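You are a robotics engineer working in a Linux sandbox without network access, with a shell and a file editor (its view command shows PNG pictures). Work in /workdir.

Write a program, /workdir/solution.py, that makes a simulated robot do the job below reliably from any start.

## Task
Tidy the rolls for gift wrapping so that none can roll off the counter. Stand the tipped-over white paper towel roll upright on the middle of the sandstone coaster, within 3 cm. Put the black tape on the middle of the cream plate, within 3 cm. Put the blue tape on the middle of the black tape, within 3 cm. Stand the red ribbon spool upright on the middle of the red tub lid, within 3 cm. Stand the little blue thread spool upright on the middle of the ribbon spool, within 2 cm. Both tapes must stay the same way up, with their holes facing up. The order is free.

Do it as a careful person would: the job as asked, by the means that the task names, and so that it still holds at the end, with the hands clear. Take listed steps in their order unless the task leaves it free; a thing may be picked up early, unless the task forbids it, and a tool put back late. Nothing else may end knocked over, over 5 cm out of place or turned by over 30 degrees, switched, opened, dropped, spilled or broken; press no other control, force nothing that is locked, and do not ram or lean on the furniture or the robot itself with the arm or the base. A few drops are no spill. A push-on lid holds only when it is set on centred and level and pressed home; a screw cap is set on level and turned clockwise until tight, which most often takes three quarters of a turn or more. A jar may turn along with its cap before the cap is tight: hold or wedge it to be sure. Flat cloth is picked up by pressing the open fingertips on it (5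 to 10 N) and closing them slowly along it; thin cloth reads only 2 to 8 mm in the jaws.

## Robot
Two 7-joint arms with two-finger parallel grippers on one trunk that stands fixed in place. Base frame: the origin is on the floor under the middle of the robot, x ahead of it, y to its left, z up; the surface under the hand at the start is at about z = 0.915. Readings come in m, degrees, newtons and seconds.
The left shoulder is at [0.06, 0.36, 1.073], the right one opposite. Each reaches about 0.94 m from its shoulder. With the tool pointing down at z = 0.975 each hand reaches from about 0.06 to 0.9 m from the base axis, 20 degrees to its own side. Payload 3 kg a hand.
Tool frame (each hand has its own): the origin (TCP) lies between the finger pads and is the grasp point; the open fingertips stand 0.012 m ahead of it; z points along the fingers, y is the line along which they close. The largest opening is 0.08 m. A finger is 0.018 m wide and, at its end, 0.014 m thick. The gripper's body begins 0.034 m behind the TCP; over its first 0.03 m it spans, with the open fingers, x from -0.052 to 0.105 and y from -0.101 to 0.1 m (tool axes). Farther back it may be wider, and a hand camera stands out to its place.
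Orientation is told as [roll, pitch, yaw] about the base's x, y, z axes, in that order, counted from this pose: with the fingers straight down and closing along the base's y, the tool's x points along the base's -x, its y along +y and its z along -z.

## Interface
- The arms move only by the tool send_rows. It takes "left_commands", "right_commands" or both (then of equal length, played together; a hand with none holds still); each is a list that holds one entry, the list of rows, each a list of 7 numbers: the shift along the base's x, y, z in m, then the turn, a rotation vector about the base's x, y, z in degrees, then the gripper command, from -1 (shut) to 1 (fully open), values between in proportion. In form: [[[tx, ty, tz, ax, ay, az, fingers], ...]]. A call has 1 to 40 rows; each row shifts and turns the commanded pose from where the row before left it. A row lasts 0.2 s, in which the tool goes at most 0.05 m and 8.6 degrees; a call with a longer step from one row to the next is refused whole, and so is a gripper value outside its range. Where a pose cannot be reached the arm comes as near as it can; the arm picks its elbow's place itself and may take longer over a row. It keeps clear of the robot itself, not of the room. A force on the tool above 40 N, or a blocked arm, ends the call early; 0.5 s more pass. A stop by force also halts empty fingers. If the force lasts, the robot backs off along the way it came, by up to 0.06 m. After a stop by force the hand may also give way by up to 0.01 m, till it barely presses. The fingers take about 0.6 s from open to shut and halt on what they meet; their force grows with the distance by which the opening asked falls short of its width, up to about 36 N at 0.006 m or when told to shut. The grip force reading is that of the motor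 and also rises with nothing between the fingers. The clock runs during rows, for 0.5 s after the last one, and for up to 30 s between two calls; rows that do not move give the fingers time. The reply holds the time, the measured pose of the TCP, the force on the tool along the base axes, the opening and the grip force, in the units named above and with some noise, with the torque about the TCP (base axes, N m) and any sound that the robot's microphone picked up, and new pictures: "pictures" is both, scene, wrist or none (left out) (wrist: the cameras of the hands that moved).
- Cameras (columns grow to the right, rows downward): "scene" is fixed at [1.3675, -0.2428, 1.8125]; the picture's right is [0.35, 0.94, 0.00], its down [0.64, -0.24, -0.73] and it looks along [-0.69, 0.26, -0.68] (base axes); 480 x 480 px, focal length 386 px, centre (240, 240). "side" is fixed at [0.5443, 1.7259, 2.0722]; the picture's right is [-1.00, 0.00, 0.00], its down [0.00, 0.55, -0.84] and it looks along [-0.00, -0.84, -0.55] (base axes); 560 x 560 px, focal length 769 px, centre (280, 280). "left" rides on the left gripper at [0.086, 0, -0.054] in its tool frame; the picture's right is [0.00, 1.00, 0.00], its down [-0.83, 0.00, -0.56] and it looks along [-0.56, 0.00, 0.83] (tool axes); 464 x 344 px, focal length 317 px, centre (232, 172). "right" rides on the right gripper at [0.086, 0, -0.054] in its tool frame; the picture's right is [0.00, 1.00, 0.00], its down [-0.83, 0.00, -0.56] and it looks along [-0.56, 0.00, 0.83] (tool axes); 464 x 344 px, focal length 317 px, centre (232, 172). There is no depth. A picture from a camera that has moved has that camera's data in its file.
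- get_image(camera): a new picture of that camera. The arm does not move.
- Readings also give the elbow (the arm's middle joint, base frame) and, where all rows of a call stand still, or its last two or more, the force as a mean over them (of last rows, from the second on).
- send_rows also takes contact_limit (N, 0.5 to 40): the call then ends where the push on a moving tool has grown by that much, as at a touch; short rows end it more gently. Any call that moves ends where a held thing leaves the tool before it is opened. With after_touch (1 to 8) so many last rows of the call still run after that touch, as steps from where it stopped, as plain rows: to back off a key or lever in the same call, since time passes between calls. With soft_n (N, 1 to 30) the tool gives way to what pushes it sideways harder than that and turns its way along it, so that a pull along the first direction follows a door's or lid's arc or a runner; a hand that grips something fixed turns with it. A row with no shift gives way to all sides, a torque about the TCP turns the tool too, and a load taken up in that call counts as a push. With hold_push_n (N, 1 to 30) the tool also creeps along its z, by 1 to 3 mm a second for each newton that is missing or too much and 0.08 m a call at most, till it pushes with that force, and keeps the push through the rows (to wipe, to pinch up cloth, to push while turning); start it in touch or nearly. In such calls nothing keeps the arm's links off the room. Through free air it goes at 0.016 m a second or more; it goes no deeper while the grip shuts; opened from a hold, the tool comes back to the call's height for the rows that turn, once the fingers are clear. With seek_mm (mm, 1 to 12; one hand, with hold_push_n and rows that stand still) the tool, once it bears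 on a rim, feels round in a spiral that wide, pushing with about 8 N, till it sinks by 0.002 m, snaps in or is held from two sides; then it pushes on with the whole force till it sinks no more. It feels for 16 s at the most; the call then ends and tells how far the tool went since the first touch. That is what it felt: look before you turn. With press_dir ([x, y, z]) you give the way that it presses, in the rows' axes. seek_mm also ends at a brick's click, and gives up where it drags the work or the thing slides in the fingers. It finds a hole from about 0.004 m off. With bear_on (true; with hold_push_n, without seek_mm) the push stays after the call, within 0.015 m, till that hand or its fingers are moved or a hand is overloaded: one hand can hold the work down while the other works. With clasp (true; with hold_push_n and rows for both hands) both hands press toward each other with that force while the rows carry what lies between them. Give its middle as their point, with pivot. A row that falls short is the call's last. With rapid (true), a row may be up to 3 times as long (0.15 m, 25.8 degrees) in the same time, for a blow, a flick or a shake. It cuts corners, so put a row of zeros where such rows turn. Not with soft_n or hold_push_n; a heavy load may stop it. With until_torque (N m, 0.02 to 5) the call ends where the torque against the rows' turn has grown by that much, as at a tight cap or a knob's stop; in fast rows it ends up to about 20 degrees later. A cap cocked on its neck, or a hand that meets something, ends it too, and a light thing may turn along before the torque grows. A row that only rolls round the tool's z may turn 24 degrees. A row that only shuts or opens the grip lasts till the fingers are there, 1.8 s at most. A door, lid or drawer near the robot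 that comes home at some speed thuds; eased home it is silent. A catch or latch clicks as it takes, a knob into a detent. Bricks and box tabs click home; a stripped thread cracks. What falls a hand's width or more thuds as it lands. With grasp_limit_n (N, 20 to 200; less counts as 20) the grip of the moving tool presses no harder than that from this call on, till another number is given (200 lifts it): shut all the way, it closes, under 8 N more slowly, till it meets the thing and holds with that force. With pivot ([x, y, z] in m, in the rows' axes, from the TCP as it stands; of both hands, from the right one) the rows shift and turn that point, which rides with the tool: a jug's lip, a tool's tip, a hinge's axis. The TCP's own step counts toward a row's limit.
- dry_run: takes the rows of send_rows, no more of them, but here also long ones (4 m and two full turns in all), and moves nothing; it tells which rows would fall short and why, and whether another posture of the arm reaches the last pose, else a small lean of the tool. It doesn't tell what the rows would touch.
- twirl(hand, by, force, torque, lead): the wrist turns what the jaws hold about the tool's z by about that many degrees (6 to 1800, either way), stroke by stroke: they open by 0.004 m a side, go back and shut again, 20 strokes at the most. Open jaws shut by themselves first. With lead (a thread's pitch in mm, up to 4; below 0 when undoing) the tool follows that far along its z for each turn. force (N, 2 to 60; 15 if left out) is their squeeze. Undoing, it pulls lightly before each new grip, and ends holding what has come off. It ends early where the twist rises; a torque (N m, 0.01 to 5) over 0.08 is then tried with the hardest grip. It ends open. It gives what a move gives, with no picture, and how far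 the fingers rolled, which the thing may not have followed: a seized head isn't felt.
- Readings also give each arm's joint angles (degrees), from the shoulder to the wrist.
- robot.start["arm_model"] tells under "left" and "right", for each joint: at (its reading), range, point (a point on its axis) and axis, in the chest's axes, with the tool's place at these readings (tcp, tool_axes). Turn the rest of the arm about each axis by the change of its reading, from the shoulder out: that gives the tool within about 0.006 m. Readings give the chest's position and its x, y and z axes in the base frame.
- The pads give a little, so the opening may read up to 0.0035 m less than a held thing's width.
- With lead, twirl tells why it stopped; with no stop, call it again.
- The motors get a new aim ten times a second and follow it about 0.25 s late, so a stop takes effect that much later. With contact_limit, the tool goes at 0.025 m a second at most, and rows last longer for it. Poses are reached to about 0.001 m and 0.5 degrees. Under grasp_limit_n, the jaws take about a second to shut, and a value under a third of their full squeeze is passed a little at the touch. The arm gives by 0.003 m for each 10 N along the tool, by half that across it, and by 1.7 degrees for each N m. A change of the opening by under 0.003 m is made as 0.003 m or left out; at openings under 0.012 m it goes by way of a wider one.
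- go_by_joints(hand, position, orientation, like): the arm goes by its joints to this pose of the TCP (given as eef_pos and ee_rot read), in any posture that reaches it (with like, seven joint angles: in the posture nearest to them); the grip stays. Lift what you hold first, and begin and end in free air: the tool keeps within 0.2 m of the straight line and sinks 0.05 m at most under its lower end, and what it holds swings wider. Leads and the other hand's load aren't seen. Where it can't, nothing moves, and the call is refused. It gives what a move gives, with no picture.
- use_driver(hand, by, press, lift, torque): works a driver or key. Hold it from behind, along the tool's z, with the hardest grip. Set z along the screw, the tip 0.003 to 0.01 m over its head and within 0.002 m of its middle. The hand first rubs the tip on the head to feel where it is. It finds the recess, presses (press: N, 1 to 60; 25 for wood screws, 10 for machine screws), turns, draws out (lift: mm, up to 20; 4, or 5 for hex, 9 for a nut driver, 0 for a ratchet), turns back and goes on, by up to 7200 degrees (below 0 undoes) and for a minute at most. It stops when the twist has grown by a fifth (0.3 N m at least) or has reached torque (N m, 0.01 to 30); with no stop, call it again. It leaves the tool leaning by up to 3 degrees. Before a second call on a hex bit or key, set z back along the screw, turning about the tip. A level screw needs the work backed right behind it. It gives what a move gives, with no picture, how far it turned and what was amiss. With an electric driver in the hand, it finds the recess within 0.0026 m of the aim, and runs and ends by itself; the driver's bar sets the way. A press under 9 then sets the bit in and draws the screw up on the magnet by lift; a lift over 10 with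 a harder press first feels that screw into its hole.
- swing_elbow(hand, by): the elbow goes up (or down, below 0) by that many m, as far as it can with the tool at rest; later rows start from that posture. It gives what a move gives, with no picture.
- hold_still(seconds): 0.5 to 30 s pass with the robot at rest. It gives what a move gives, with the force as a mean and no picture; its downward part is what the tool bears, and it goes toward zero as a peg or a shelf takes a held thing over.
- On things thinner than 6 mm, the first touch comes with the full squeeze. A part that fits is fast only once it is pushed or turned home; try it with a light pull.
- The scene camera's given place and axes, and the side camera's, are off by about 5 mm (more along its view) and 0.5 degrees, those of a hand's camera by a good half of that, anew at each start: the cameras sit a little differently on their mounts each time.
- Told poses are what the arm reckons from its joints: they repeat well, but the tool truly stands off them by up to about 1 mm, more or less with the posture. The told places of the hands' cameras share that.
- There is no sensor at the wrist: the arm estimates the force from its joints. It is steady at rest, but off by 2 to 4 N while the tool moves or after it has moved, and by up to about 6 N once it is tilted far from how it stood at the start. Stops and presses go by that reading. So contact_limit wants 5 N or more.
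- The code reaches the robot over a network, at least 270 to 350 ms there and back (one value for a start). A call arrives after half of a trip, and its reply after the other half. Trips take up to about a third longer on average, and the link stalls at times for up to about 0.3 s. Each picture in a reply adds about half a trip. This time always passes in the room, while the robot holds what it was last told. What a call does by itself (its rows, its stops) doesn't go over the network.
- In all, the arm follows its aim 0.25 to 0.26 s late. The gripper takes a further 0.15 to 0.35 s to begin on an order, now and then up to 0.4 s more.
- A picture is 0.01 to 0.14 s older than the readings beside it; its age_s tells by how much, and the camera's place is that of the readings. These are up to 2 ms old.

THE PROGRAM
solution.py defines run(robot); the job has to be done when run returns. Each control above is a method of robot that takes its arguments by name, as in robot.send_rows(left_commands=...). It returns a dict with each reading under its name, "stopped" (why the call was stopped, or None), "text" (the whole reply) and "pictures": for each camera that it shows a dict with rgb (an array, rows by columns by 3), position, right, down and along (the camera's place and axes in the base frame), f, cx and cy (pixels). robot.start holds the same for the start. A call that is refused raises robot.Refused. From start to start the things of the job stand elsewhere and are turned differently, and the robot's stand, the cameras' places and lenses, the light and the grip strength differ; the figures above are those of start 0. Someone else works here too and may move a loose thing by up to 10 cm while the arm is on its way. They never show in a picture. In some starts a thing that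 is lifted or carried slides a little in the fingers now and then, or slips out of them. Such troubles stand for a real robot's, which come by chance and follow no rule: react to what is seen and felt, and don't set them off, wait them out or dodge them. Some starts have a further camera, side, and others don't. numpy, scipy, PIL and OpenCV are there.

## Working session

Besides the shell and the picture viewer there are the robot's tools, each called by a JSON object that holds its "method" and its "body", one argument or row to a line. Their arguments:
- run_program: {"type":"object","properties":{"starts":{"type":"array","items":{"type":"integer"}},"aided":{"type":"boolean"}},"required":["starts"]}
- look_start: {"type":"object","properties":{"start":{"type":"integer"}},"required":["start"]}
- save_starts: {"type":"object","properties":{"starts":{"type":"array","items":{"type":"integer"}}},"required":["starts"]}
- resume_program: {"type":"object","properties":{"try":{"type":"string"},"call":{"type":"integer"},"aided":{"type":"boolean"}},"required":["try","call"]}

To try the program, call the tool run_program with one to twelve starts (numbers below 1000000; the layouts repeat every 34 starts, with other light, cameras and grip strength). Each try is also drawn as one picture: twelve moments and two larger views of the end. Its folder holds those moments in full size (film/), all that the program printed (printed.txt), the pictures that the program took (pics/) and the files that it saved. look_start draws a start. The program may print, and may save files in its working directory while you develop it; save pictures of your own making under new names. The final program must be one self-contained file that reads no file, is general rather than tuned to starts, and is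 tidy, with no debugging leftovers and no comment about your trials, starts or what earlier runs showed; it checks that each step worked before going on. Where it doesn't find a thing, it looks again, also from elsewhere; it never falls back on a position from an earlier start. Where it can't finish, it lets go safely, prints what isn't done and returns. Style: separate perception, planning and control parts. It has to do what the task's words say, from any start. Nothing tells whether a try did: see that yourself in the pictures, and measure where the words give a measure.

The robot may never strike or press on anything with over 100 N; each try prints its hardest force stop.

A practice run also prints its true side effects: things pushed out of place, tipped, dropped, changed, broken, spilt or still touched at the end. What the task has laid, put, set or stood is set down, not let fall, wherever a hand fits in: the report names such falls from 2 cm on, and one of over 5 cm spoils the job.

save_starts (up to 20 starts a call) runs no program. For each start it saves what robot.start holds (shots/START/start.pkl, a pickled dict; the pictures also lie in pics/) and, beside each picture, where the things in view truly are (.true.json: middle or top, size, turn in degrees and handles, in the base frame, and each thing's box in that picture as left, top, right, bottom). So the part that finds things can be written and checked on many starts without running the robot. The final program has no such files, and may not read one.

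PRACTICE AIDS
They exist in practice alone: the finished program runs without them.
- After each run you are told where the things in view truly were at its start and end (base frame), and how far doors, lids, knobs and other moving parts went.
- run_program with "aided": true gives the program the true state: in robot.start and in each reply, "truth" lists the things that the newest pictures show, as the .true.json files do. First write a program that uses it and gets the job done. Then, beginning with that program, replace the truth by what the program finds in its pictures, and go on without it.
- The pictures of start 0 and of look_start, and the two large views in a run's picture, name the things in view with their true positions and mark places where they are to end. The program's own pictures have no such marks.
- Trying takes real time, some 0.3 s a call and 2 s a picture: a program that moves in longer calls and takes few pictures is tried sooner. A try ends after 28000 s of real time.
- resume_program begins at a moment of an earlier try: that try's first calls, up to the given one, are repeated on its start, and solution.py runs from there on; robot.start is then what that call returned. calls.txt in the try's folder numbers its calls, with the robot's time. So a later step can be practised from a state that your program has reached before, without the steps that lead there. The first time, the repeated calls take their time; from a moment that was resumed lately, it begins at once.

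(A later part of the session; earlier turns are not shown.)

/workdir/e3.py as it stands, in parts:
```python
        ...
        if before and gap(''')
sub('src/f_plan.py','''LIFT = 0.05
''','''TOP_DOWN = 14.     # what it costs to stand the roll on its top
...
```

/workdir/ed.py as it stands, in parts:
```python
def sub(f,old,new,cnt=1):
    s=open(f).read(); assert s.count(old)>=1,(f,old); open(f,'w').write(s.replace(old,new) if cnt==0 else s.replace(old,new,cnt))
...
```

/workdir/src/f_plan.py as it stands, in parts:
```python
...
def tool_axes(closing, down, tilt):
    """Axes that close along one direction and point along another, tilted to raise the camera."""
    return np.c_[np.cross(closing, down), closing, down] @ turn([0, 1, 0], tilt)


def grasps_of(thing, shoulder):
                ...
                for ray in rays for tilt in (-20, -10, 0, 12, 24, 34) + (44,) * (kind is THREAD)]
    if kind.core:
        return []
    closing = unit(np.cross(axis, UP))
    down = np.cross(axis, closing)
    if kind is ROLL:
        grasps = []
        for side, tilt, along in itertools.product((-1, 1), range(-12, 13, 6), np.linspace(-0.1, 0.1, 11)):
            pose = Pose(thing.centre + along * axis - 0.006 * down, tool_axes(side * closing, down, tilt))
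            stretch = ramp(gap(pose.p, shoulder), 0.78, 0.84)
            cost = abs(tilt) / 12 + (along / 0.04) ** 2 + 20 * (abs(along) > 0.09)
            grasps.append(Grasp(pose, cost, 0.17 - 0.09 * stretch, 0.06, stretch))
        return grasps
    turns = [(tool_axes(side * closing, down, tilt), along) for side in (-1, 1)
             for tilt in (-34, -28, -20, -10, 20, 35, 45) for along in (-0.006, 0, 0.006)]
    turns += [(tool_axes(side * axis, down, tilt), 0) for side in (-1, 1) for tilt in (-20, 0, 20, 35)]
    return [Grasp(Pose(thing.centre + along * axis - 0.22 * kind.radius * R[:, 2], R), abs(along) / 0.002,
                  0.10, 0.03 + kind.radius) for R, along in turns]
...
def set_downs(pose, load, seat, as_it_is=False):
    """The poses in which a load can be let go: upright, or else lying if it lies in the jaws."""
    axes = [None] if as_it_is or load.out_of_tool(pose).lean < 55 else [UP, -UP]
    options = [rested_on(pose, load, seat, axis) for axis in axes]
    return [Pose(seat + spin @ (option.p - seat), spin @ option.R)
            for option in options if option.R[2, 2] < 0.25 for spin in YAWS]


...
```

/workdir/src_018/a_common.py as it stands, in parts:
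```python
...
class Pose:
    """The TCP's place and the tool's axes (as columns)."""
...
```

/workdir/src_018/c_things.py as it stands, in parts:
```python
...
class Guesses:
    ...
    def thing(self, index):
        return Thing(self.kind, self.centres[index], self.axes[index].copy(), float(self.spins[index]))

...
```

```bash
cd /workdir && cp -r src src_019 && python3 - <<'E'
from ed import *
sub('src/f_plan.py',"""            pose = Pose(thing.centre + along * axis - 0.006 * down, tool_axes(side * closing, down, tilt))
""","""            short = 0.006 + 0.01 * np.radians(abs(tilt))  # keeps the palm off the roll
            pose = Pose(thing.centre + along * axis - short * down, tool_axes(side * closing, down, tilt))
""")
sub('src/f_plan.py',"option.R[2, 2] < 0.25","option.R[2, 2] < 0.335")
E
cat ed.py; sh build.sh final; awk 'length>110' solution.py; cat src/a_common.py src/b_camera.py src/c_things.py
```

```text
def sub(f,old,new,cnt=1):
    s=open(f).read(); assert s.count(old)>=1,(f,old); open(f,'w').write(s.replace(old,new) if cnt==0 else s.replace(old,new,cnt))
def between(f,a,b,new):
    s=open(f).read(); i=s.index(a); j=s.index(b,i) if b else len(s); open(f,'w').write(s[:i]+new+s[j:])
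"""Tidy the gift-wrapping rolls: stand the paper towel roll on its coaster, stack the two tapes
on the plate and the two spools on the tub's lid.

The file has four parts: perception (what is where), planning (how to move), control (moving
the arms and feeling what happens) and the job, which ties them together and checks each step.
Lengths are in metres and places in the robot's base frame.
"""
import collections
import copy
import functools
import itertools
from dataclasses import dataclass, field, replace

import cv2
import numpy as np
from scipy import ndimage, optimize
from scipy.spatial.transform import Rotation

cv2.setNumThreads(1)

HANDS = ('left', 'right')
SIDE = {'left': 1, 'right': -1}
UP = np.array([0., 0., 1.])
TOOL_DOWN = np.diag([-1., 1., -1.])
COUNTER_Z = 0.915
BARRED = 1000.


def other(hand):
    return HANDS[1 - HANDS.index(hand)]


def unit(v):
    return v / (np.linalg.norm(v, axis=-1, keepdims=True) + 1e-12)


def heading(degrees):
    """The level direction at this angle from the base's x."""
    return np.array([np.cos(np.radians(degrees)), np.sin(np.radians(degrees)), 0.])


def bearing(v):
    return float(np.degrees(np.arctan2(v[1], v[0])))


def turn(axis, degrees):
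    return Rotation.from_rotvec(np.radians(degrees) * np.asarray(axis, float)).as_matrix()


def across(axis):
    """Two directions at right angles to the axis and to each other."""
    first = unit(np.cross(axis, UP if abs(axis[2]) < 0.9 else [0., 1., 0.]))
    return first, np.cross(axis, first)


def gap(a, b):
    """The level distance between two points."""
    return float(np.hypot(a[0] - b[0], a[1] - b[1]))


@dataclass(frozen=True, eq=False)
class Pose:
    """The TCP's place and the tool's axes (as columns)."""
    p: np.ndarray
    R: np.ndarray

    @staticmethod
    def from_reading(position, angles):
        R = Rotation.from_euler('xyz', angles, degrees=True).as_matrix() @ TOOL_DOWN
        return Pose(np.array(position, float), R)

    def shifted(self, by):
        return Pose(self.p + by, self.R)

    def at_height(self, z):
        return Pose(np.array([self.p[0], self.p[1], z]), self.R)

    def to_base(self, points):
        return self.p + np.asarray(points) @ self.R.T

    def to_tool(self, points):
        return (np.asarray(points) - self.p) @ self.R

    def step_to(self, other):
        """The shift and the turn (a rotation vector in degrees) that lead to the other pose."""
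        return other.p - self.p, Rotation.from_matrix(other.R @ self.R.T).as_rotvec(degrees=True)


# ======================================================================================
# Perception: cameras
# ======================================================================================

class Grid:
    """Square cells over the part of the room in which the job is done."""
    LOW, HIGH = np.array([0.14, -0.90]), np.array([1.18, 0.86])

    def __init__(self, cell):
        self.cell = cell
        self.shape = tuple(np.round((self.HIGH - self.LOW) / cell).astype(int))

    def place(self, index):
        return self.LOW + np.asarray(index) * self.cell

    def index(self, points):
        return (np.asarray(points)[..., :2] - self.LOW) / self.cell


class Shot:
    """One picture with its camera. `usable` is False where the hand or its load is in the way."""

    def __init__(self, camera, picture):
        self.camera, self.rgb = camera, picture['rgb']
        self.origin = np.array(picture['position'], float)
        self.axes = unit(np.array([picture['right'], picture['down'], picture['along']], float))
        self.f = picture['f']
        self.centre = np.array([picture['cx'], picture['cy']]) - 0.5
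        self.usable = np.ones(self.rgb.shape[:2], np.uint8)
        self.colours, self.maps = None, {}

    def remounted(self, error):
        """This shot with the camera shifted (error[:3]) and turned (error[3:]) in its own axes."""
        shot = copy.copy(self)
        shot.origin = self.origin + error[:3] @ self.axes
        shot.axes = Rotation.from_rotvec(error[3:]).as_matrix().T @ self.axes
        return shot

    def project(self, points):
        local = (points - self.origin) @ self.axes.T
        return self.centre + self.f * local[..., :2] / np.maximum(local[..., 2:], 1e-3)

    def on_level(self, pixels, z):
        """Where the rays through these pixels meet the level z."""
        flat = (pixels - self.centre) / self.f
        rays = flat @ self.axes[:2] + self.axes[2]
        return self.origin + rays * (z - self.origin[2]) / np.minimum(rays[..., 2:], -1e-3)

    def hide(self, corners):
        """Mark the convex body with these corners as being in the way."""
        pixels = np.clip(self.project(corners), -4000, 4000).astype(np.int32)
        cv2.fillConvexPoly(self.usable, cv2.convexHull(pixels), 0)

    def hide_balls(self, centres, radii):
        depths = (centres - self.origin) @ self.axes[2]
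        for centre, radius, depth in zip(centres, radii, depths):
            if depth > 2 * radius:
                pixel = self.project(centre).astype(int).tolist()
                cv2.circle(self.usable, pixel, int(self.f * radius / depth), 0, -1)

    def without(self, bodies):
        """This shot with more convex bodies in the way."""
        shot = copy.copy(self)
        shot.usable, shot.maps = self.usable.copy(), {}
        for corners in bodies:
            if np.any((corners - self.origin) @ self.axes[2] > 0.01):
                shot.hide(corners)
        return shot

    def homography(self, grid, z):
        """The map from the grid's (column, row) at the level z to pixels."""
        lens = np.array([[self.f, 0, self.centre[0]], [0, self.f, self.centre[1]], [0, 0, 1]])
        plane = np.array([[0, grid.cell, 0], [grid.cell, 0, 0], np.r_[grid.LOW, z] - self.origin])
        return lens @ self.axes @ plane.T

    def from_above(self, image, grid, z):
        """An image of this camera as it would look from straight above if it lay at the level z."""
        H = self.homography(grid, z)
        flat = cv2.warpPerspective(image, H, grid.shape[::-1],
                                   flags=cv2.INTER_LINEAR | cv2.WARP_INVERSE_MAP)
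        rows, columns = np.ogrid[:grid.shape[0], :grid.shape[1]]
        flat[H[2, 1] * rows < 0.01 - H[2, 2] - H[2, 0] * columns] = 0
        return flat

    def into_picture(self, image, grid, z):
        """The reverse of from_above."""
        return cv2.warpPerspective(image, self.homography(grid, z), self.rgb.shape[1::-1])


def speckles(shot, grid, z):
    """The counter's pattern as this shot shows it from above, and where the shot covers it."""
    grey = np.sqrt(cv2.cvtColor(shot.rgb, cv2.COLOR_RGB2GRAY).astype(np.float32))
    flat = shot.from_above(cv2.GaussianBlur(grey, (0, 0), 0.6), grid, z)
    covered = shot.from_above(shot.usable * np.uint8(255), grid, z) == 255
    weight = covered.astype(np.float32)

    def smooth(sigma):
        return (cv2.GaussianBlur(flat * weight, (0, 0), sigma)
                / (cv2.GaussianBlur(weight, (0, 0), sigma) + 1e-6))
    return (smooth(0.7) - smooth(2.5)) * weight, covered


def match_speckles(shots, grid, half=9, reach=10):
    """Patches of the counter that two shots show: rows of (shot, place in it, shot, place)."""
    flats, covers = zip(*(speckles(shot, grid, COUNTER_Z) for shot in shots))
    square = np.ones((2 * half + 1,) * 2, np.uint8)
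    covers = [cv2.erode(cover.astype(np.uint8), square) for cover in covers]
    wide, matches = half + reach, []
    for i, j in itertools.product(*(range(wide, n - wide, 2 * half) for n in grid.shape)):
        spot = np.r_[grid.place((i, j)), COUNTER_Z]
        seeing = sorted((k for k in range(len(shots)) if covers[k][i, j]),
                        key=lambda k: np.linalg.norm(shots[k].origin - spot))
        for a, b in itertools.product(seeing[:2], seeing[1:]):
            patch = flats[a][i - half:i + half + 1, j - half:j + half + 1]
            if a == b or patch.std() < 0.15:
                continue
            score = cv2.matchTemplate(flats[b][i - wide:i + wide + 1, j - wide:j + wide + 1],
                                      patch, cv2.TM_CCOEFF_NORMED)
            _, best, _, (c, r) = cv2.minMaxLoc(score)
            if best > 0.7 and 0 < min(r, c) and max(r, c) < 2 * reach:
                peak = [n + (lo - hi) / (2 * (lo + hi - 2 * best) - 1e-9) for n, (lo, _, hi) in
                        ((r, score[r - 1:r + 2, c]), (c, score[r, c - 1:c + 2]))]
                matches.append([a, *spot[:2], b, *grid.place(np.add((i, j), peak) - reach)])
    return np.array(matches).reshape(-1, 6)


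def calibrate(shots):
    """Find how each camera sits on its mount, from the counter's pattern in overlapping shots."""
    cameras = sorted({shot.camera for shot in shots})
    matches = match_speckles(shots, Grid(0.003))
    owner = matches[:, [0, 3]].astype(int)
    places = np.dstack([matches[:, [1, 4]], matches[:, [2, 5]], np.full(owner.shape, COUNTER_Z)])
    pixels = [shot.project(places[owner == k]) for k, shot in enumerate(shots)]
    spread = np.array([[0.003] * 3 + [0.005] * 3 if camera in HANDS else [0.007] * 3 + [0.009] * 3
                       for camera in cameras])

    def mounts(x):
        return dict(zip(cameras, x.reshape(-1, 6) * spread))

    def misfit(x):
        errors, hits = mounts(x), np.empty_like(places)
        for k, shot in enumerate(shots):
            hits[owner == k] = shot.remounted(errors[shot.camera]).on_level(pixels[k], COUNTER_Z)
        return np.r_[(hits[:, 0, :2] - hits[:, 1, :2]).ravel() / 0.001, x]

    x = np.zeros(spread.size)
    for scale in (4., 1.):
        x = optimize.least_squares(misfit, x, loss='cauchy', f_scale=scale, max_nfev=15).x
    return mounts(x)


# ======================================================================================
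# Perception: the things of the job
# ======================================================================================

@dataclass(frozen=True)
class Kind:
    """A round thing. A tape has a card core of radius `core`; a spool has `wound` between its ends."""
    name: str
    radius: float
    height: float
    colour: str
    core: float = 0.
    wound: str = None
    wound_radius: float = 0.
    squareness: float = 2.
    flat: bool = False

    @property
    def reach(self):
        return float(np.hypot(self.radius, self.height / 2))

    @property
    def colours(self):
        return (self.colour, self.wound) if self.wound else (self.colour,)


ROLL = Kind('paper towel roll', 0.035, 0.28, 'white')
COASTER = Kind('coaster', 0.05, 0.007, 'tan', flat=True)
BLACK_TAPE = Kind('black tape', 0.0575, 0.048, 'black', core=0.041)
BLUE_TAPE = Kind('blue tape', 0.056, 0.025, 'blue', core=0.041)
PLATE = Kind('plate', 0.092, 0.018, 'cream', flat=True)
RIBBON = Kind('ribbon spool', 0.034, 0.04, 'white', wound='red', wound_radius=0.031)
THREAD = Kind('thread spool', 0.0145, 0.032, 'white', wound='blue', wound_radius=0.013)
LID = Kind('tub lid', 0.0795, 0.012, 'red', squareness=5.)

FLANGE = 0.003
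PLATE_WELL = 0.0115
TUB_HEIGHT = 0.091


@dataclass(frozen=True, eq=False)
class Thing:
    """Where a thing is: its middle, its axis and (for the lid) its turn about that axis."""
    kind: Kind
    centre: np.ndarray
    axis: np.ndarray = field(default_factory=UP.copy)
    spin: float = 0.
    quality: float = 1.
    weight: float = 0.

    @property
    def lean(self):
        return float(np.degrees(np.arccos(min(1., abs(self.axis[2])))))

    @property
    def half_height(self):
        """How far it extends above and below its middle."""
        up = min(1., abs(self.axis[2]))
        return self.kind.height / 2 * up + self.kind.radius * np.sqrt(1 - up * up)

    @property
    def seat(self):
        """The middle of the face on which another thing can stand."""
        return self.centre + UP * (self.half_height - (PLATE_WELL if self.kind is PLATE else 0.))

    def rims(self, margin=0., count=16):
        """Points round both of its ends."""
        angles = np.linspace(0, 2 * np.pi, count, endpoint=False)[:, None]
        a, b = across(self.axis)
        ring = (self.kind.radius + margin) * (np.cos(angles) * a + np.sin(angles) * b)
        end = self.axis * (self.kind.height / 2 + margin)
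        return self.centre + np.r_[ring + end, ring - end]

    def into_tool(self, pose):
        return replace(self, centre=pose.to_tool(self.centre), axis=self.axis @ pose.R)

    def out_of_tool(self, pose):
        return replace(self, centre=pose.to_base(self.centre), axis=pose.R @ self.axis)


def ramp(x, low, high):
    return np.clip((x - low) / (high - low), 0, 1)


def counter_colour(shot):
    """The mean colour of the speckled counter in this shot; None where too little of it shows."""
    small = cv2.resize(shot.rgb, None, fx=0.5, fy=0.5, interpolation=cv2.INTER_AREA) + np.float32(1)
    mean = cv2.GaussianBlur(small, (0, 0), 5)
    grain = cv2.GaussianBlur(np.abs(small - cv2.GaussianBlur(small, (0, 0), 3))[..., 1], (0, 0), 5)
    r, g, b = np.moveaxis(mean, 2, 0)
    speckled = ((grain > 0.09 * g) & (r > 0.98 * g) & (r < 1.3 * g) & (b > 0.68 * g) & (b < 0.9 * r)
                & (cv2.erode(shot.usable, np.ones((21, 21), np.uint8))[::2, ::2] > 0))
    return np.median(mean[speckled], axis=0) if speckled.mean() > 0.08 else None


def sort_colours(shot, counter):
    """For each colour name, how well each pixel fits it (0 to 255), relative to the counter.

    The counter may look dim from a shadow on it alone, which makes nothing else less black.
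    """
    now = counter_colour(shot)
    exposure = 1. if now is None else float(now.mean() / counter.mean())
    ratio = cv2.GaussianBlur(shot.rgb, (0, 0), 0.7) / (counter * exposure).astype(np.float32)
    light = ratio.mean(axis=2)
    r, g, b = np.moveaxis(ratio / (light[..., None] + 0.03), 2, 0)
    cool = b - r
    colours = {
        'white': ramp(light, 1.0, 1.5) * ramp(cool, 0.09, 0.2) * ramp(cool, 0.7, 0.5),
        'cream': ramp(light, 0.95, 1.45) * ramp(cool, 0.02, 0.09) * ramp(cool, 0.45, 0.27),
        'tan': (ramp(cool, -0.05, -0.14) * ramp(r - g, 0.04, 0.11) * ramp(r - g, 0.38, 0.26)
                * ramp(light, 0.55, 0.8)),
        'blue': ramp(cool, 0.55, 0.95),
        'red': ramp(r - g, 0.6, 1.1),
        'black': ramp(light * exposure ** 0.5, 0.9, 0.55) * ramp(np.abs(cool - 0.25), 0.6, 0.4)}
    return {name: (255 * fit).astype(np.uint8) for name, fit in colours.items()}


def colour_map(shot, names):
    """An image with the fit to any of the named colours in one channel and `usable` in the other."""
    if names not in shot.maps:
        fit = functools.reduce(cv2.add, (shot.colours[name] for name in names))
        shot.maps[names] = np.dstack([fit, shot.usable * np.uint8(255)])
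    return shot.maps[names]


def sample(shot, names, points):
    """The fit to these colours at the points (rows by columns by 3), and which of them show."""
    pixels = np.clip(shot.project(points), -9, 9999).astype(np.float32)
    values = cv2.remap(colour_map(shot, names), pixels, None, cv2.INTER_LINEAR)
    return values[..., 0] * np.float32(1 / 255), values[..., 1] == 255


def dot(a, b):
    return np.einsum('...i,...i', a, b)


class Guesses:
    """Many guesses at the pose of a thing, to be compared with pictures all at once.

    `ground` names the colour of what it stands on: edges of that colour do not show.
    """

    def __init__(self, kind, centres, axes, spins=0., ground=None):
        self.kind, self.centres, self.ground = kind, centres, ground
        self.axes, self.spins = np.broadcast_to(axes, centres.shape), np.broadcast_to(spins, len(centres))

    def thing(self, index):
        return Thing(self.kind, self.centres[index], self.axes[index].copy(), float(self.spins[index]))

    def edges(self, eye, count):
        """Yield (colours, points, tangents, a point on the coloured side, which points count)."""
        kind, centres, axes = self.kind, self.centres[:, None], self.axes[:, None]
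        to_eye = eye - centres
        axes = axes * np.where(dot(to_eye, axes) < 0, -1, 1)[..., None]
        above = dot(to_eye, axes)
        a = unit(np.cross(np.where(np.abs(axes[..., 1:2]) < 0.9, [0., 1., 0.], [1., 0., 0.]), axes))
        angles = (np.arange(count) + 0.5)[:, None] * 2 * np.pi / count
        turned = angles - np.radians(self.spins)[:, None, None]
        out = (np.cos(angles) * a + np.sin(angles) * np.cross(axes, a)) / (
            np.abs(np.cos(turned)) ** kind.squareness
            + np.abs(np.sin(turned)) ** kind.squareness) ** (1 / kind.squareness)
        tangents = np.roll(out, 1, axis=1) - np.roll(out, -1, axis=1)
        face = centres + axes * kind.height / 2
        face_shows = np.broadcast_to(above > kind.height / 2, out.shape[:2])
        side_shows = dot(to_eye, out) > kind.radius

        def outline(radius, height):
            yield centres + axes * height / 2 + radius * out, tangents, side_shows != face_shows
            yield centres - axes * height / 2 + radius * out, tangents, side_shows
            sideways = to_eye - axes * above[..., None]
            cosine = np.minimum(radius / (np.sqrt(dot(sideways, sideways)) + 1e-9), 1)[..., None]
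            steps = int(np.ceil(count * height / (2 * np.pi * radius)))
            line = centres + ((np.arange(steps) + 0.5) / steps - 0.5)[:, None] * height * axes
            for sine in np.sqrt(1 - cosine ** 2), -np.sqrt(1 - cosine ** 2):
                flank = cosine * unit(sideways) + sine * np.cross(axes, unit(sideways))
                yield line + radius * flank, axes, np.repeat(cosine[..., 0] < 0.6, steps, axis=1)

        def behind_face(points):
            rays = points - eye
            hits = eye + rays * ((kind.height / 2 - above) / (dot(rays, axes) - 1e-9))[..., None]
            return face_shows[:, :1] & (dot(hits - face, hits - face) < (kind.radius + 0.002) ** 2)

        if not kind.flat and self.ground not in kind.colours:
            for points, along, counted in outline(kind.radius, kind.height):
                yield kind.colours, points, along, centres, counted
        if kind.wound and self.ground != kind.wound:
            for points, along, counted in outline(kind.wound_radius, kind.height - 2 * FLANGE):
                yield (kind.wound,), points, along, centres, counted & ~behind_face(points)
        if kind.wound or kind.flat:
            counted = face_shows & (side_shows | (self.ground != kind.colour))
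            yield (kind.colour,), face + kind.radius * out, tangents, face, counted
        if kind.core:
            yield (kind.colour,), face + kind.core * out, tangents, face + kind.radius * out, face_shows

    def contrast(self, shot, slack, count):
        """For each guess: the mean contrast along its edges, and the share of them that shows."""
        total = shown = wanted = 0
        for colours, points, tangents, inner, counted in self.edges(shot.origin, count):
            rays = points - shot.origin
            inward = unit(np.cross(tangents, rays))
            inward *= (np.sign(dot(inward, inner - points))
                       * np.maximum(slack, 1.2 * np.sqrt(dot(rays, rays)) / shot.f))[..., None]
            inside, inside_shows = sample(shot, colours, points + inward)
            outside, outside_shows = sample(shot, colours, points - inward)
            shows = counted & inside_shows & outside_shows
            total = total + np.sum((inside - outside) * shows, axis=1)
            shown, wanted = shown + shows.sum(axis=1), wanted + counted.sum(axis=1)
        return total / (shown + 1e-6), shown / np.maximum(wanted, 0.75 * count)

    def evidence(self, shots, slack, count):
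        """How strongly the shots speak for each guess. Some may have the thing hidden from them."""
        total = np.zeros(len(self.centres))
        for shot in shots:
            contrast, share = self.contrast(shot, slack, count)
            total += np.maximum((contrast - 0.15) * np.sqrt(share), -0.03)
        return total


def showing(shots, centre, radius):
    """The shots in which some of this ball may show."""
    def shows(shot):
        depth = (centre - shot.origin) @ shot.axes[2]
        off = np.abs(shot.project(centre) - shot.centre) - shot.centre
        return depth > -radius and (depth < radius or off.max() < 1.3 * radius * shot.f / depth)
    return [shot for shot in shots if shows(shot)]


def judged(thing, shots, ground=None):
    """The thing with its quality (its contrast in the best shot) and the weight of all evidence."""
    guess = Guesses(thing.kind, thing.centre[None], thing.axis, thing.spin, ground)
    slack = min(0.003, thing.kind.radius / 9)
    fits = [guess.contrast(shot, slack, 48) for shot in shots]
    quality = max([float(contrast[0] * min(1, share[0] / 0.3)) for contrast, share in fits] + [0.])
    return replace(thing, quality=quality, weight=float(guess.evidence(shots, slack, 48)[0]))


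def weightiest(fits):
    return max(fits, key=lambda fit: fit.weight, default=None)


def refine(thing, shots, shifts, tilts=(), spread=0.008, ground=None):
    """Improve a guess by shifts along and tilts about the given directions."""
    kind, random = thing.kind, np.random.default_rng(0)
    shots = showing(shots, thing.centre, kind.reach + spread)
    shifts, tilts = np.reshape(shifts, (-1, 3)), np.reshape(tilts, (-1, 3))
    spins = kind.squareness > 2
    count = len(shifts) + len(tilts) + spins

    def guesses(x):
        tilt = x[:, len(shifts):len(shifts) + len(tilts)] @ tilts / kind.reach
        return Guesses(kind, thing.centre + x[:, :len(shifts)] @ shifts,
                       unit(thing.axis + np.cross(tilt, thing.axis)),
                       thing.spin + 2 * np.degrees(x[:, -1] / kind.reach) * spins, ground)

    mean, cover = np.zeros(count), np.eye(count) * spread ** 2
    for slack in np.geomspace(0.6 * spread, 0.001, 3 + count):
        x = np.r_[[mean], random.multivariate_normal(mean, cover, 25 * count)]
        best = x[np.argsort(-guesses(x).evidence(shots, slack, 32))[:3 * count]]
        mean, cover = best.mean(axis=0), 1.5 * np.cov(best.T) + np.eye(count) * (0.3 * slack) ** 2
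    return judged(guesses(mean[None]).thing(0), shots, ground)


def between_ends(thing, shots):
    """A long thing fits nearly as well anywhere along its axis, so its ends are sought by themselves."""
    slides = np.linspace(-0.5, 0.5, 57)[:, None] * thing.kind.height
    guesses = Guesses(thing.kind, thing.centre + slides * thing.axis, thing.axis)
    return guesses.thing(np.argmax(guesses.evidence(shots, 0.005, 16)))


def promising(kind, axis, centres, shots, keep):
    """Those of the centres at which the shots best show the thing's colours, and others round it.

    One side of the plate may be hidden by a tape that stands on it.
    """
    a, b = across(axis)
    ring = kind.radius * (0.5 if kind.wound else 0.85)
    if axis[2] > 0.5 and kind is not ROLL:
        inner = [ring * out + axis * kind.height / 2 for out in (a, b, -a, -b)]
        outer = [1.6 * kind.radius * out + axis * kind.height / 2 for out in (a, b, -a, -b)]
    else:
        inner = [axis * kind.height * along for along in (-0.4, -0.15, 0.15, 0.4)]
        outer = [1.6 * kind.radius * out + inner[end] for out in (a, -a) for end in (0, -1)]
    total, views = np.zeros(len(centres)), np.full(len(centres), 0.5)
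    for part in np.array_split(np.arange(len(centres)), len(centres) // 10000 + 1):
        points = centres[part, None] + np.array(inner + outer)
        for shot in shots:
            fit, shows = sample(shot, kind.colours, points)
            inside = np.sort(np.where(shows, fit, 0.75)[:, :4], axis=1)[:, int(kind is PLATE):]
            total[part] += (inside.prod(axis=1) * shows[:, :4].any(axis=1)
                            * (1.05 - np.where(shows, fit, 0.3)[:, 4:].mean(axis=1)))
            views[part] += shows[:, :4].any(axis=1)
    order = np.argsort(-total / views)[:keep]
    return centres[order[total[order] > 0.002]]


def search(kind, shots, level, middle, extent, lying=False, ground=None):
    """The best fit of a thing that stands or lies on this level near `middle`, or None."""
    step = min(0.01, kind.radius / 3.5)
    z = level + (kind.radius if lying else kind.height / 2)
    x, y = np.meshgrid(*(m + np.arange(-e, e + step / 2, step)
                         for m, e in zip(middle, np.broadcast_to(extent, 2))))
    centres = np.c_[x.ravel(), y.ravel(), np.full(x.size, z)]
    shots = showing(shots, np.r_[middle[:2], z], 1.4 * np.max(extent) + kind.reach)
    axes = [heading(a) for a in range(0, 180, 9 if kind is ROLL else 18)] if lying else [UP]
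    options = []
    for axis in axes:
        kept = promising(kind, axis, centres, shots, 60 if lying else 500)
        options += [np.c_[kept, np.tile([*axis, spin], (len(kept), 1))]
                    for spin in ((0, 22, 45, 67) if kind.squareness > 2 else (0,))]
    options = np.concatenate(options)
    if not len(options):
        return None
    guesses = Guesses(kind, options[:, :3], options[:, 3:6], options[:, 6], ground)
    scores = guesses.evidence(shots, 0.7 * step, 16)
    fits, enough = [], max(0.03, 0.5 * scores.max())
    while len(fits) < 3 and scores.max() > enough:
        guess = guesses.thing(np.argmax(scores))
        fit = refine(guess, shots, np.eye(3)[:2], [UP] * lying, 0.8 * step, ground)
        if lying and kind is ROLL:
            fit = refine(between_ends(fit, shots), shots, np.eye(3)[:2], [UP], 0.004, ground)
        fits.append(fit)
        scores[np.linalg.norm(guesses.centres - guess.centre, axis=1) < min(kind.radius, 0.03)] = -1
    return weightiest(fits)
```

```bash
cd /workdir && cat src/d_relief.py src/d_sight.py; python3 -m pyflakes solution.py 2>&1 | head
```

```text
# ======================================================================================
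# Perception: everything else that stands on the counter
# ======================================================================================

def disc(radius):
    return cv2.getStructuringElement(cv2.MORPH_ELLIPSE, (2 * radius + 1,) * 2)


def bare_counter(shots, grid):
    """For each shot, the cells in which it sees the same speckles as a shot from elsewhere."""
    flats, covers = zip(*(speckles(shot, grid, COUNTER_Z) for shot in shots))
    flats = [np.tanh(flat / (0.7 * flat[cover].std() + 1e-6)) for flat, cover in zip(flats, covers)]

    def around(image):
        return cv2.GaussianBlur(image, (0, 0), 2.5)
    strengths = [np.sqrt(around(flat * flat) + 0.02) for flat in flats]
    agreed = np.zeros((len(shots),) + grid.shape, np.uint8)
    for a, b in itertools.combinations(range(len(shots)), 2):
        if gap(shots[a].origin, shots[b].origin) > 0.11:
            same = (around(flats[a] * flats[b]) > 0.7 * strengths[a] * strengths[b]) & covers[a] & covers[b]
            agreed[[a, b]] |= cv2.morphologyEx(same.astype(np.uint8), cv2.MORPH_OPEN, disc(4))
    for mask in agreed:
        _, labels, stats, _ = cv2.connectedComponentsWithStats(mask)
        mask[stats[labels, cv2.CC_STAT_AREA] * grid.cell ** 2 < 0.007] = 0
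    return agreed


def footprint(things, grid):
    covered = np.zeros(grid.shape, np.uint8)
    for thing in things:
        corners = np.round(grid.index(thing.rims(0.01))[:, ::-1]).astype(np.int32)
        cv2.fillConvexPoly(covered, cv2.convexHull(corners), 1)
    return covered > 0


def flat_paper(shots, grid, roll):
    """The cells that look white from nearly everywhere and adjoin the roll's cells."""
    white = sum(shot.from_above(shot.colours['white'] * shot.usable, grid, COUNTER_Z) > 128
                for shot in shots)
    views = sum(shot.from_above(shot.usable * np.uint8(255), grid, COUNTER_Z) > 128 for shot in shots)
    return ndimage.binary_propagation(roll, mask=(white >= 3) & (white >= 0.6 * views))


class Relief:
    """How high things may stand on each cell, apart from the things of the job.

    The room along a ray that ends on bare counter is empty. All that is left over counts as
    taken, so that clear glass is kept clear of as well.
    """
    TALLEST = 0.30

    def __init__(self, shots, things):
        fine, self.grid = Grid(0.003), Grid(0.01)
        rises = np.arange(0, self.TALLEST, 0.01, dtype=np.float32)
        empty = np.zeros((len(rises),) + self.grid.shape, bool)
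        for shot, mask in zip(shots, bare_counter(shots, fine)):
            ends = shot.into_picture(cv2.erode(mask, disc(2)) * np.uint8(255), fine, COUNTER_Z)
            empty |= np.array([shot.from_above(ends, self.grid, COUNTER_Z + rise) > 200 for rise in rises])

        known = footprint(things, self.grid)
        paper = flat_paper([shot for shot in shots if shot.camera in HANDS], self.grid,
                           footprint([thing for thing in things if thing.kind is ROLL], self.grid))
        self.counter = (empty[0] | known) & ~paper
        front = int(np.percentile(self.counter.argmax(axis=0)[self.counter.any(axis=0)], 40))
        self.front = self.grid.place((front, 0))[0]
        unknown = ~ndimage.binary_dilation(known | paper)
        unknown[:front + 3] = False

        # Columns that reach down to the counter, then what overhangs round them.
        columns = np.where(empty.any(axis=0), rises[empty.argmax(axis=0)], rises[-1]) * unknown
        columns = cv2.morphologyEx(columns, cv2.MORPH_OPEN, disc(2))
        taken = ~empty & (rises[:, None, None] < cv2.dilate(columns, disc(5)))
        heights = (taken * (rises[:, None, None] + 0.01)).max(axis=0) * ~known
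        # Slanting rays leave a pointed roof over each tall thing, which is cut down.
        self.heights = np.maximum(cv2.morphologyEx(heights, cv2.MORPH_OPEN, disc(4)),
                                  heights - np.clip(heights - 0.11, 0, 0.05))


# ======================================================================================
# Perception: taking pictures and keeping track of the things
# ======================================================================================

GOOD_FIT = 0.45         # the quality that a thing needs to count as found
FAIR_FIT = 0.3          # and to count as still being where it was
ENOUGH_WEIGHT = 0.22    # the weight of evidence that it needs to count as found
SURE_WEIGHT = 0.35      # and to correct its place by a little
BASES = (PLATE, COASTER, LID, BLACK_TAPE, BLUE_TAPE, RIBBON)
MOVABLE = (BLACK_TAPE, BLUE_TAPE, RIBBON, THREAD, ROLL)
# A finger from the side: (outward from its pad, along the tool).
FINGER_OUTLINE = ((-0.002, 0.014), (0.017, 0.014), (-0.002, -0.008), (0.005, -0.034),
                  (0.03, -0.034), (0.03, -0.018))


class Cameras:
    """Takes shots that are corrected for each camera's mount and colour cast."""

    def __init__(self, rig):
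        self.rig = rig
        self.fixed = [name for name in rig.reading['pictures'] if name not in HANDS]
        self.names = [*HANDS, *self.fixed]
        self.mounts, self.counter = {}, {}

    def raw(self, camera):
        """A new shot in which the robot's own arms and fingers are marked as in the way."""
        shot = Shot(camera, self.rig.robot.get_image(camera=camera)['pictures'][camera])
        for hand in HANDS:
            if hand != camera:
                shot.hide_balls(*self.rig.balls(hand))
                continue
            pad = self.rig.opening(hand) / 2
            finger = np.array([[x, pad + y, z] for x in (-0.012, 0.012) for y, z in FINGER_OUTLINE])
            for side in (-1, 1):
                shot.hide(self.rig.pose(hand).to_base(finger * [1, side, 1]))
        return shot

    def corrected(self, shot):
        shot = shot.remounted(self.mounts[shot.camera])
        shot.colours = sort_colours(shot, self.counter[shot.camera])
        return shot

    def take_one(self, camera):
        return self.corrected(self.raw(camera))

    def take(self, cameras):
        return [self.take_one(camera) for camera in cameras]

    def calibrated(self, shots):
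        """Learn the mounts and colour casts from these raw shots, and return them corrected."""
        self.mounts = calibrate(shots)
        for camera in self.mounts:
            mine = [shot for shot in shots if shot.camera == camera]
            colours = [colour for colour in map(counter_colour, mine) if colour is not None]
            self.counter[camera] = np.median(colours or [mine[0].rgb.mean(axis=(0, 1))], axis=0)
        return [self.corrected(shot) for shot in shots]


def rests_on(thing, base):
    return (thing.kind in MOVABLE and thing.kind is not base.kind and thing.centre[2] > base.centre[2]
            and gap(thing.centre, base.centre) < base.kind.radius
            and abs(thing.centre[2] - thing.half_height - base.seat[2]) < 0.012)


def toward_top(roll, before):
    """The lying roll with its axis toward its top.

    Its ends look alike, so the one farther from its last foot, or from the robot, counts as that.
    """
    foot = before.centre - before.axis * ROLL.height / 2 if before else np.zeros(3)
    return replace(roll, axis=roll.axis * np.copysign(1, roll.axis @ (roll.centre - foot)))


class Scene:
    """Where the things that are not in a hand were last seen, and which of them are in doubt."""

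    def __init__(self, rig):
        self.rig, self.things, self.lost = rig, {}, set()

    def pile_on(self, base):
        """The things that rest on this one, or on those."""
        first = [thing for thing in self.things.values() if rests_on(thing, base)]
        return first + [thing for lower in first for thing in self.pile_on(lower)]

    def base_of(self, thing):
        return next((base for base in self.things.values() if rests_on(thing, base)), None)

    def note(self, thing):
        """Keep a sighting. What stood on the thing has moved with it; what was under it may have."""
        before = self.things.get(thing.kind)
        if thing.kind is ROLL and thing.lean > 55:
            thing = toward_top(thing, before)
        if before and gap(before.centre, thing.centre) > 0.015:
            for upper in self.pile_on(before):
                self.things[upper.kind] = replace(upper, centre=upper.centre + thing.centre - before.centre)
            if self.base_of(before):
                self.lost.add(self.base_of(before).kind)
        self.things[thing.kind] = thing
        self.lost.discard(thing.kind)
        return thing

    def clear_view(self, shots, kind):
        """The shots without what is held, and without the things that stand on this one."""
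        bodies = [held.rims(0.004) for held in map(self.rig.held, HANDS) if held]
        if kind in self.things:
            bodies += [thing.rims(0.002) for thing in self.pile_on(self.things[kind])]
        return [shot.without(bodies) for shot in shots]

    def ground(self, thing):
        base = self.base_of(thing)
        return base.kind.colour if base else None

    def candidates(self, kind, shots, middle, extent):
        """The best fit on the counter and on each thing there, both standing and lying."""
        if kind not in MOVABLE:
            return [search(kind, shots, COUNTER_Z + TUB_HEIGHT * (kind is LID), middle, extent)]
        above = [thing.kind for thing in self.pile_on(self.things[kind])] if kind in self.things else []
        bases = [base for base in self.things.values()
                 if base.kind in BASES and base.kind not in above + [kind] and base.lean < 20
                 and np.all(np.abs(base.centre - middle)[:2] < np.add(extent, base.kind.radius))]
        solid = [base for base in bases if base.kind.core < kind.radius]
        fits = []
        for lying in (False,) if kind.core else (False, True):
            fit = search(kind, shots, COUNTER_Z, middle, extent, lying)
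            if fit and all(gap(fit.centre, base.centre) > base.kind.radius - 0.01 for base in solid):
                fits.append(fit)
            for base in bases:
                fit = search(kind, shots, base.seat[2], base.centre, base.kind.radius,
                             lying, base.kind.colour)
                if fit and rests_on(fit, base):
                    fits.append(fit)
        return fits

    def find(self, kind, shots, middle, extent):
        """Search a region for a thing in any posture. Returns it, or None."""
        shots = self.clear_view(shots, kind)
        fits = [fit for fit in self.candidates(kind, shots, np.r_[middle[:2], 0], extent)
                if fit and fit.quality > GOOD_FIT and fit.weight > ENOUGH_WEIGHT]
        if not fits:
            self.lost.add(kind)
            return None
        return self.note(weightiest(fits))

    def nearby(self, known, shots):
        """The best fit close to where a thing was. Too little tells a lying roll's place along its axis."""
        ground, lying = self.ground(known), known.lean > 55
        shifts = [unit(np.cross(known.axis, UP))] if lying and known.kind is ROLL else np.eye(3)[:2]
        refined = refine(known, shots, shifts, [UP] * lying, 0.005, ground)
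        return weightiest([refined, judged(known, shots, ground)])

    def confirm(self, kind, shots):
        """Check that a thing stands as it was left. It is in doubt if another fit is clearly better."""
        shots = self.clear_view(shots, kind)
        near = self.nearby(self.things[kind], shots)
        rivals = filter(None, self.candidates(kind, shots, near.centre, 0.05))
        if near.quality > FAIR_FIT and all(rival.weight < 1.3 * near.weight + 0.05 for rival in rivals):
            self.note(near)
        else:
            self.lost.add(kind)

    def track(self, kind, shots):
        """Look for a thing where it was, or slid from there. Returns it, or None."""
        known, shots = self.things[kind], self.clear_view(shots, kind)
        near, level = self.nearby(known, shots), known.centre[2] - known.half_height
        slid = search(kind, shots, level, known.centre, 0.13, known.lean > 55, self.ground(known))
        if (slid and slid.quality > GOOD_FIT and slid.weight > 1.25 * near.weight + 0.03
                and (slid.weight > SURE_WEIGHT or gap(slid.centre, known.centre) > 0.025)):
            return self.note(slid)
        if near.quality > FAIR_FIT:
            return self.note(near if near.weight > SURE_WEIGHT else known)
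        self.lost.add(kind)
        return None

    def look_closely(self, kind, shots):
        """Fit a thing's height and lean too, in case it has come to rest aslant on something."""
        known, shots = self.things[kind], self.clear_view(shots, kind)
        ground = self.ground(known)
        known = judged(known, shots, ground)
        free = refine(known, shots, np.eye(3), across(known.axis), 0.01, ground)
        if free.weight > 1.2 * known.weight + 0.05:
            self.things[kind] = free


def edge_along(shot, first, second):
    """How clearly lines through pairs of pixels bound something plain in the middle of the picture."""
    rows = np.tile(np.linspace(5, 245, 31), (len(first), 1))
    step = second - first
    columns = first[:, :1] + step[:, :1] / step[:, 1:] * (rows - first[:, 1:])
    inward = np.sign(shot.centre[0] - columns)
    image = np.sqrt(cv2.GaussianBlur(shot.rgb.astype(np.float32), (0, 0), 1.))
    outside, rim, inside = (cv2.remap(image, np.dstack([columns + by * inward, rows]).astype(np.float32),
                                      None, cv2.INTER_LINEAR, borderMode=cv2.BORDER_REPLICATE)
                            for by in (-2, 2, 6))
    edge, grain = (np.tanh(np.linalg.norm(rim - beside, axis=2)) for beside in (outside, inside))
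    return (edge - grain).mean(axis=1)


def turned_in_jaws(shot, pose, roll, opening):
    """The held roll as its two flanks show it to the hand's camera, if it has clearly turned. Else None."""
    deeper = np.cross(roll.axis, [0, 1, 0])
    deeper *= np.sign(deeper @ (roll.centre - CAMERA_PLACE))
    tilts, depths = np.meshgrid(np.arange(-24, 24.1, 0.5), np.arange(-0.012, 0.025, 0.0005), indexing='ij')
    turns = Rotation.from_rotvec(tilts.reshape(-1, 1) * [0, 1, 0], degrees=True)
    centres, axes = turns.apply(roll.centre + depths.reshape(-1, 1) * deeper), turns.apply(roll.axis)
    between_jaws, to_eye = (v - axes * dot(v, axes)[:, None] for v in (centres, CAMERA_PLACE - centres))
    part = np.minimum(ROLL.radius ** 2 / dot(to_eye, to_eye), 1)[:, None]
    scores = -0.008 * np.abs(tilts)
    for side in (-1, 1):
        flank = between_jaws + part * to_eye + side * np.sqrt(1 - part) * [0, opening / 2 + 0.001, 0]
        ends = [shot.project(pose.to_base(flank + by * axes)) for by in (-0.01, 0.01)]
        clear = edge_along(shot, *ends).reshape(tilts.shape)
        scores += ndimage.maximum_filter1d(clear, 5, axis=1) + 0.2 * clear
    best = np.argmax(scores)
    if scores.flat[best] > 0.65 and abs(tilts.flat[best]) > 4:
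        return Thing(ROLL, centres[best], axes[best])
    return None
python3.13: No module named pyflakes
```

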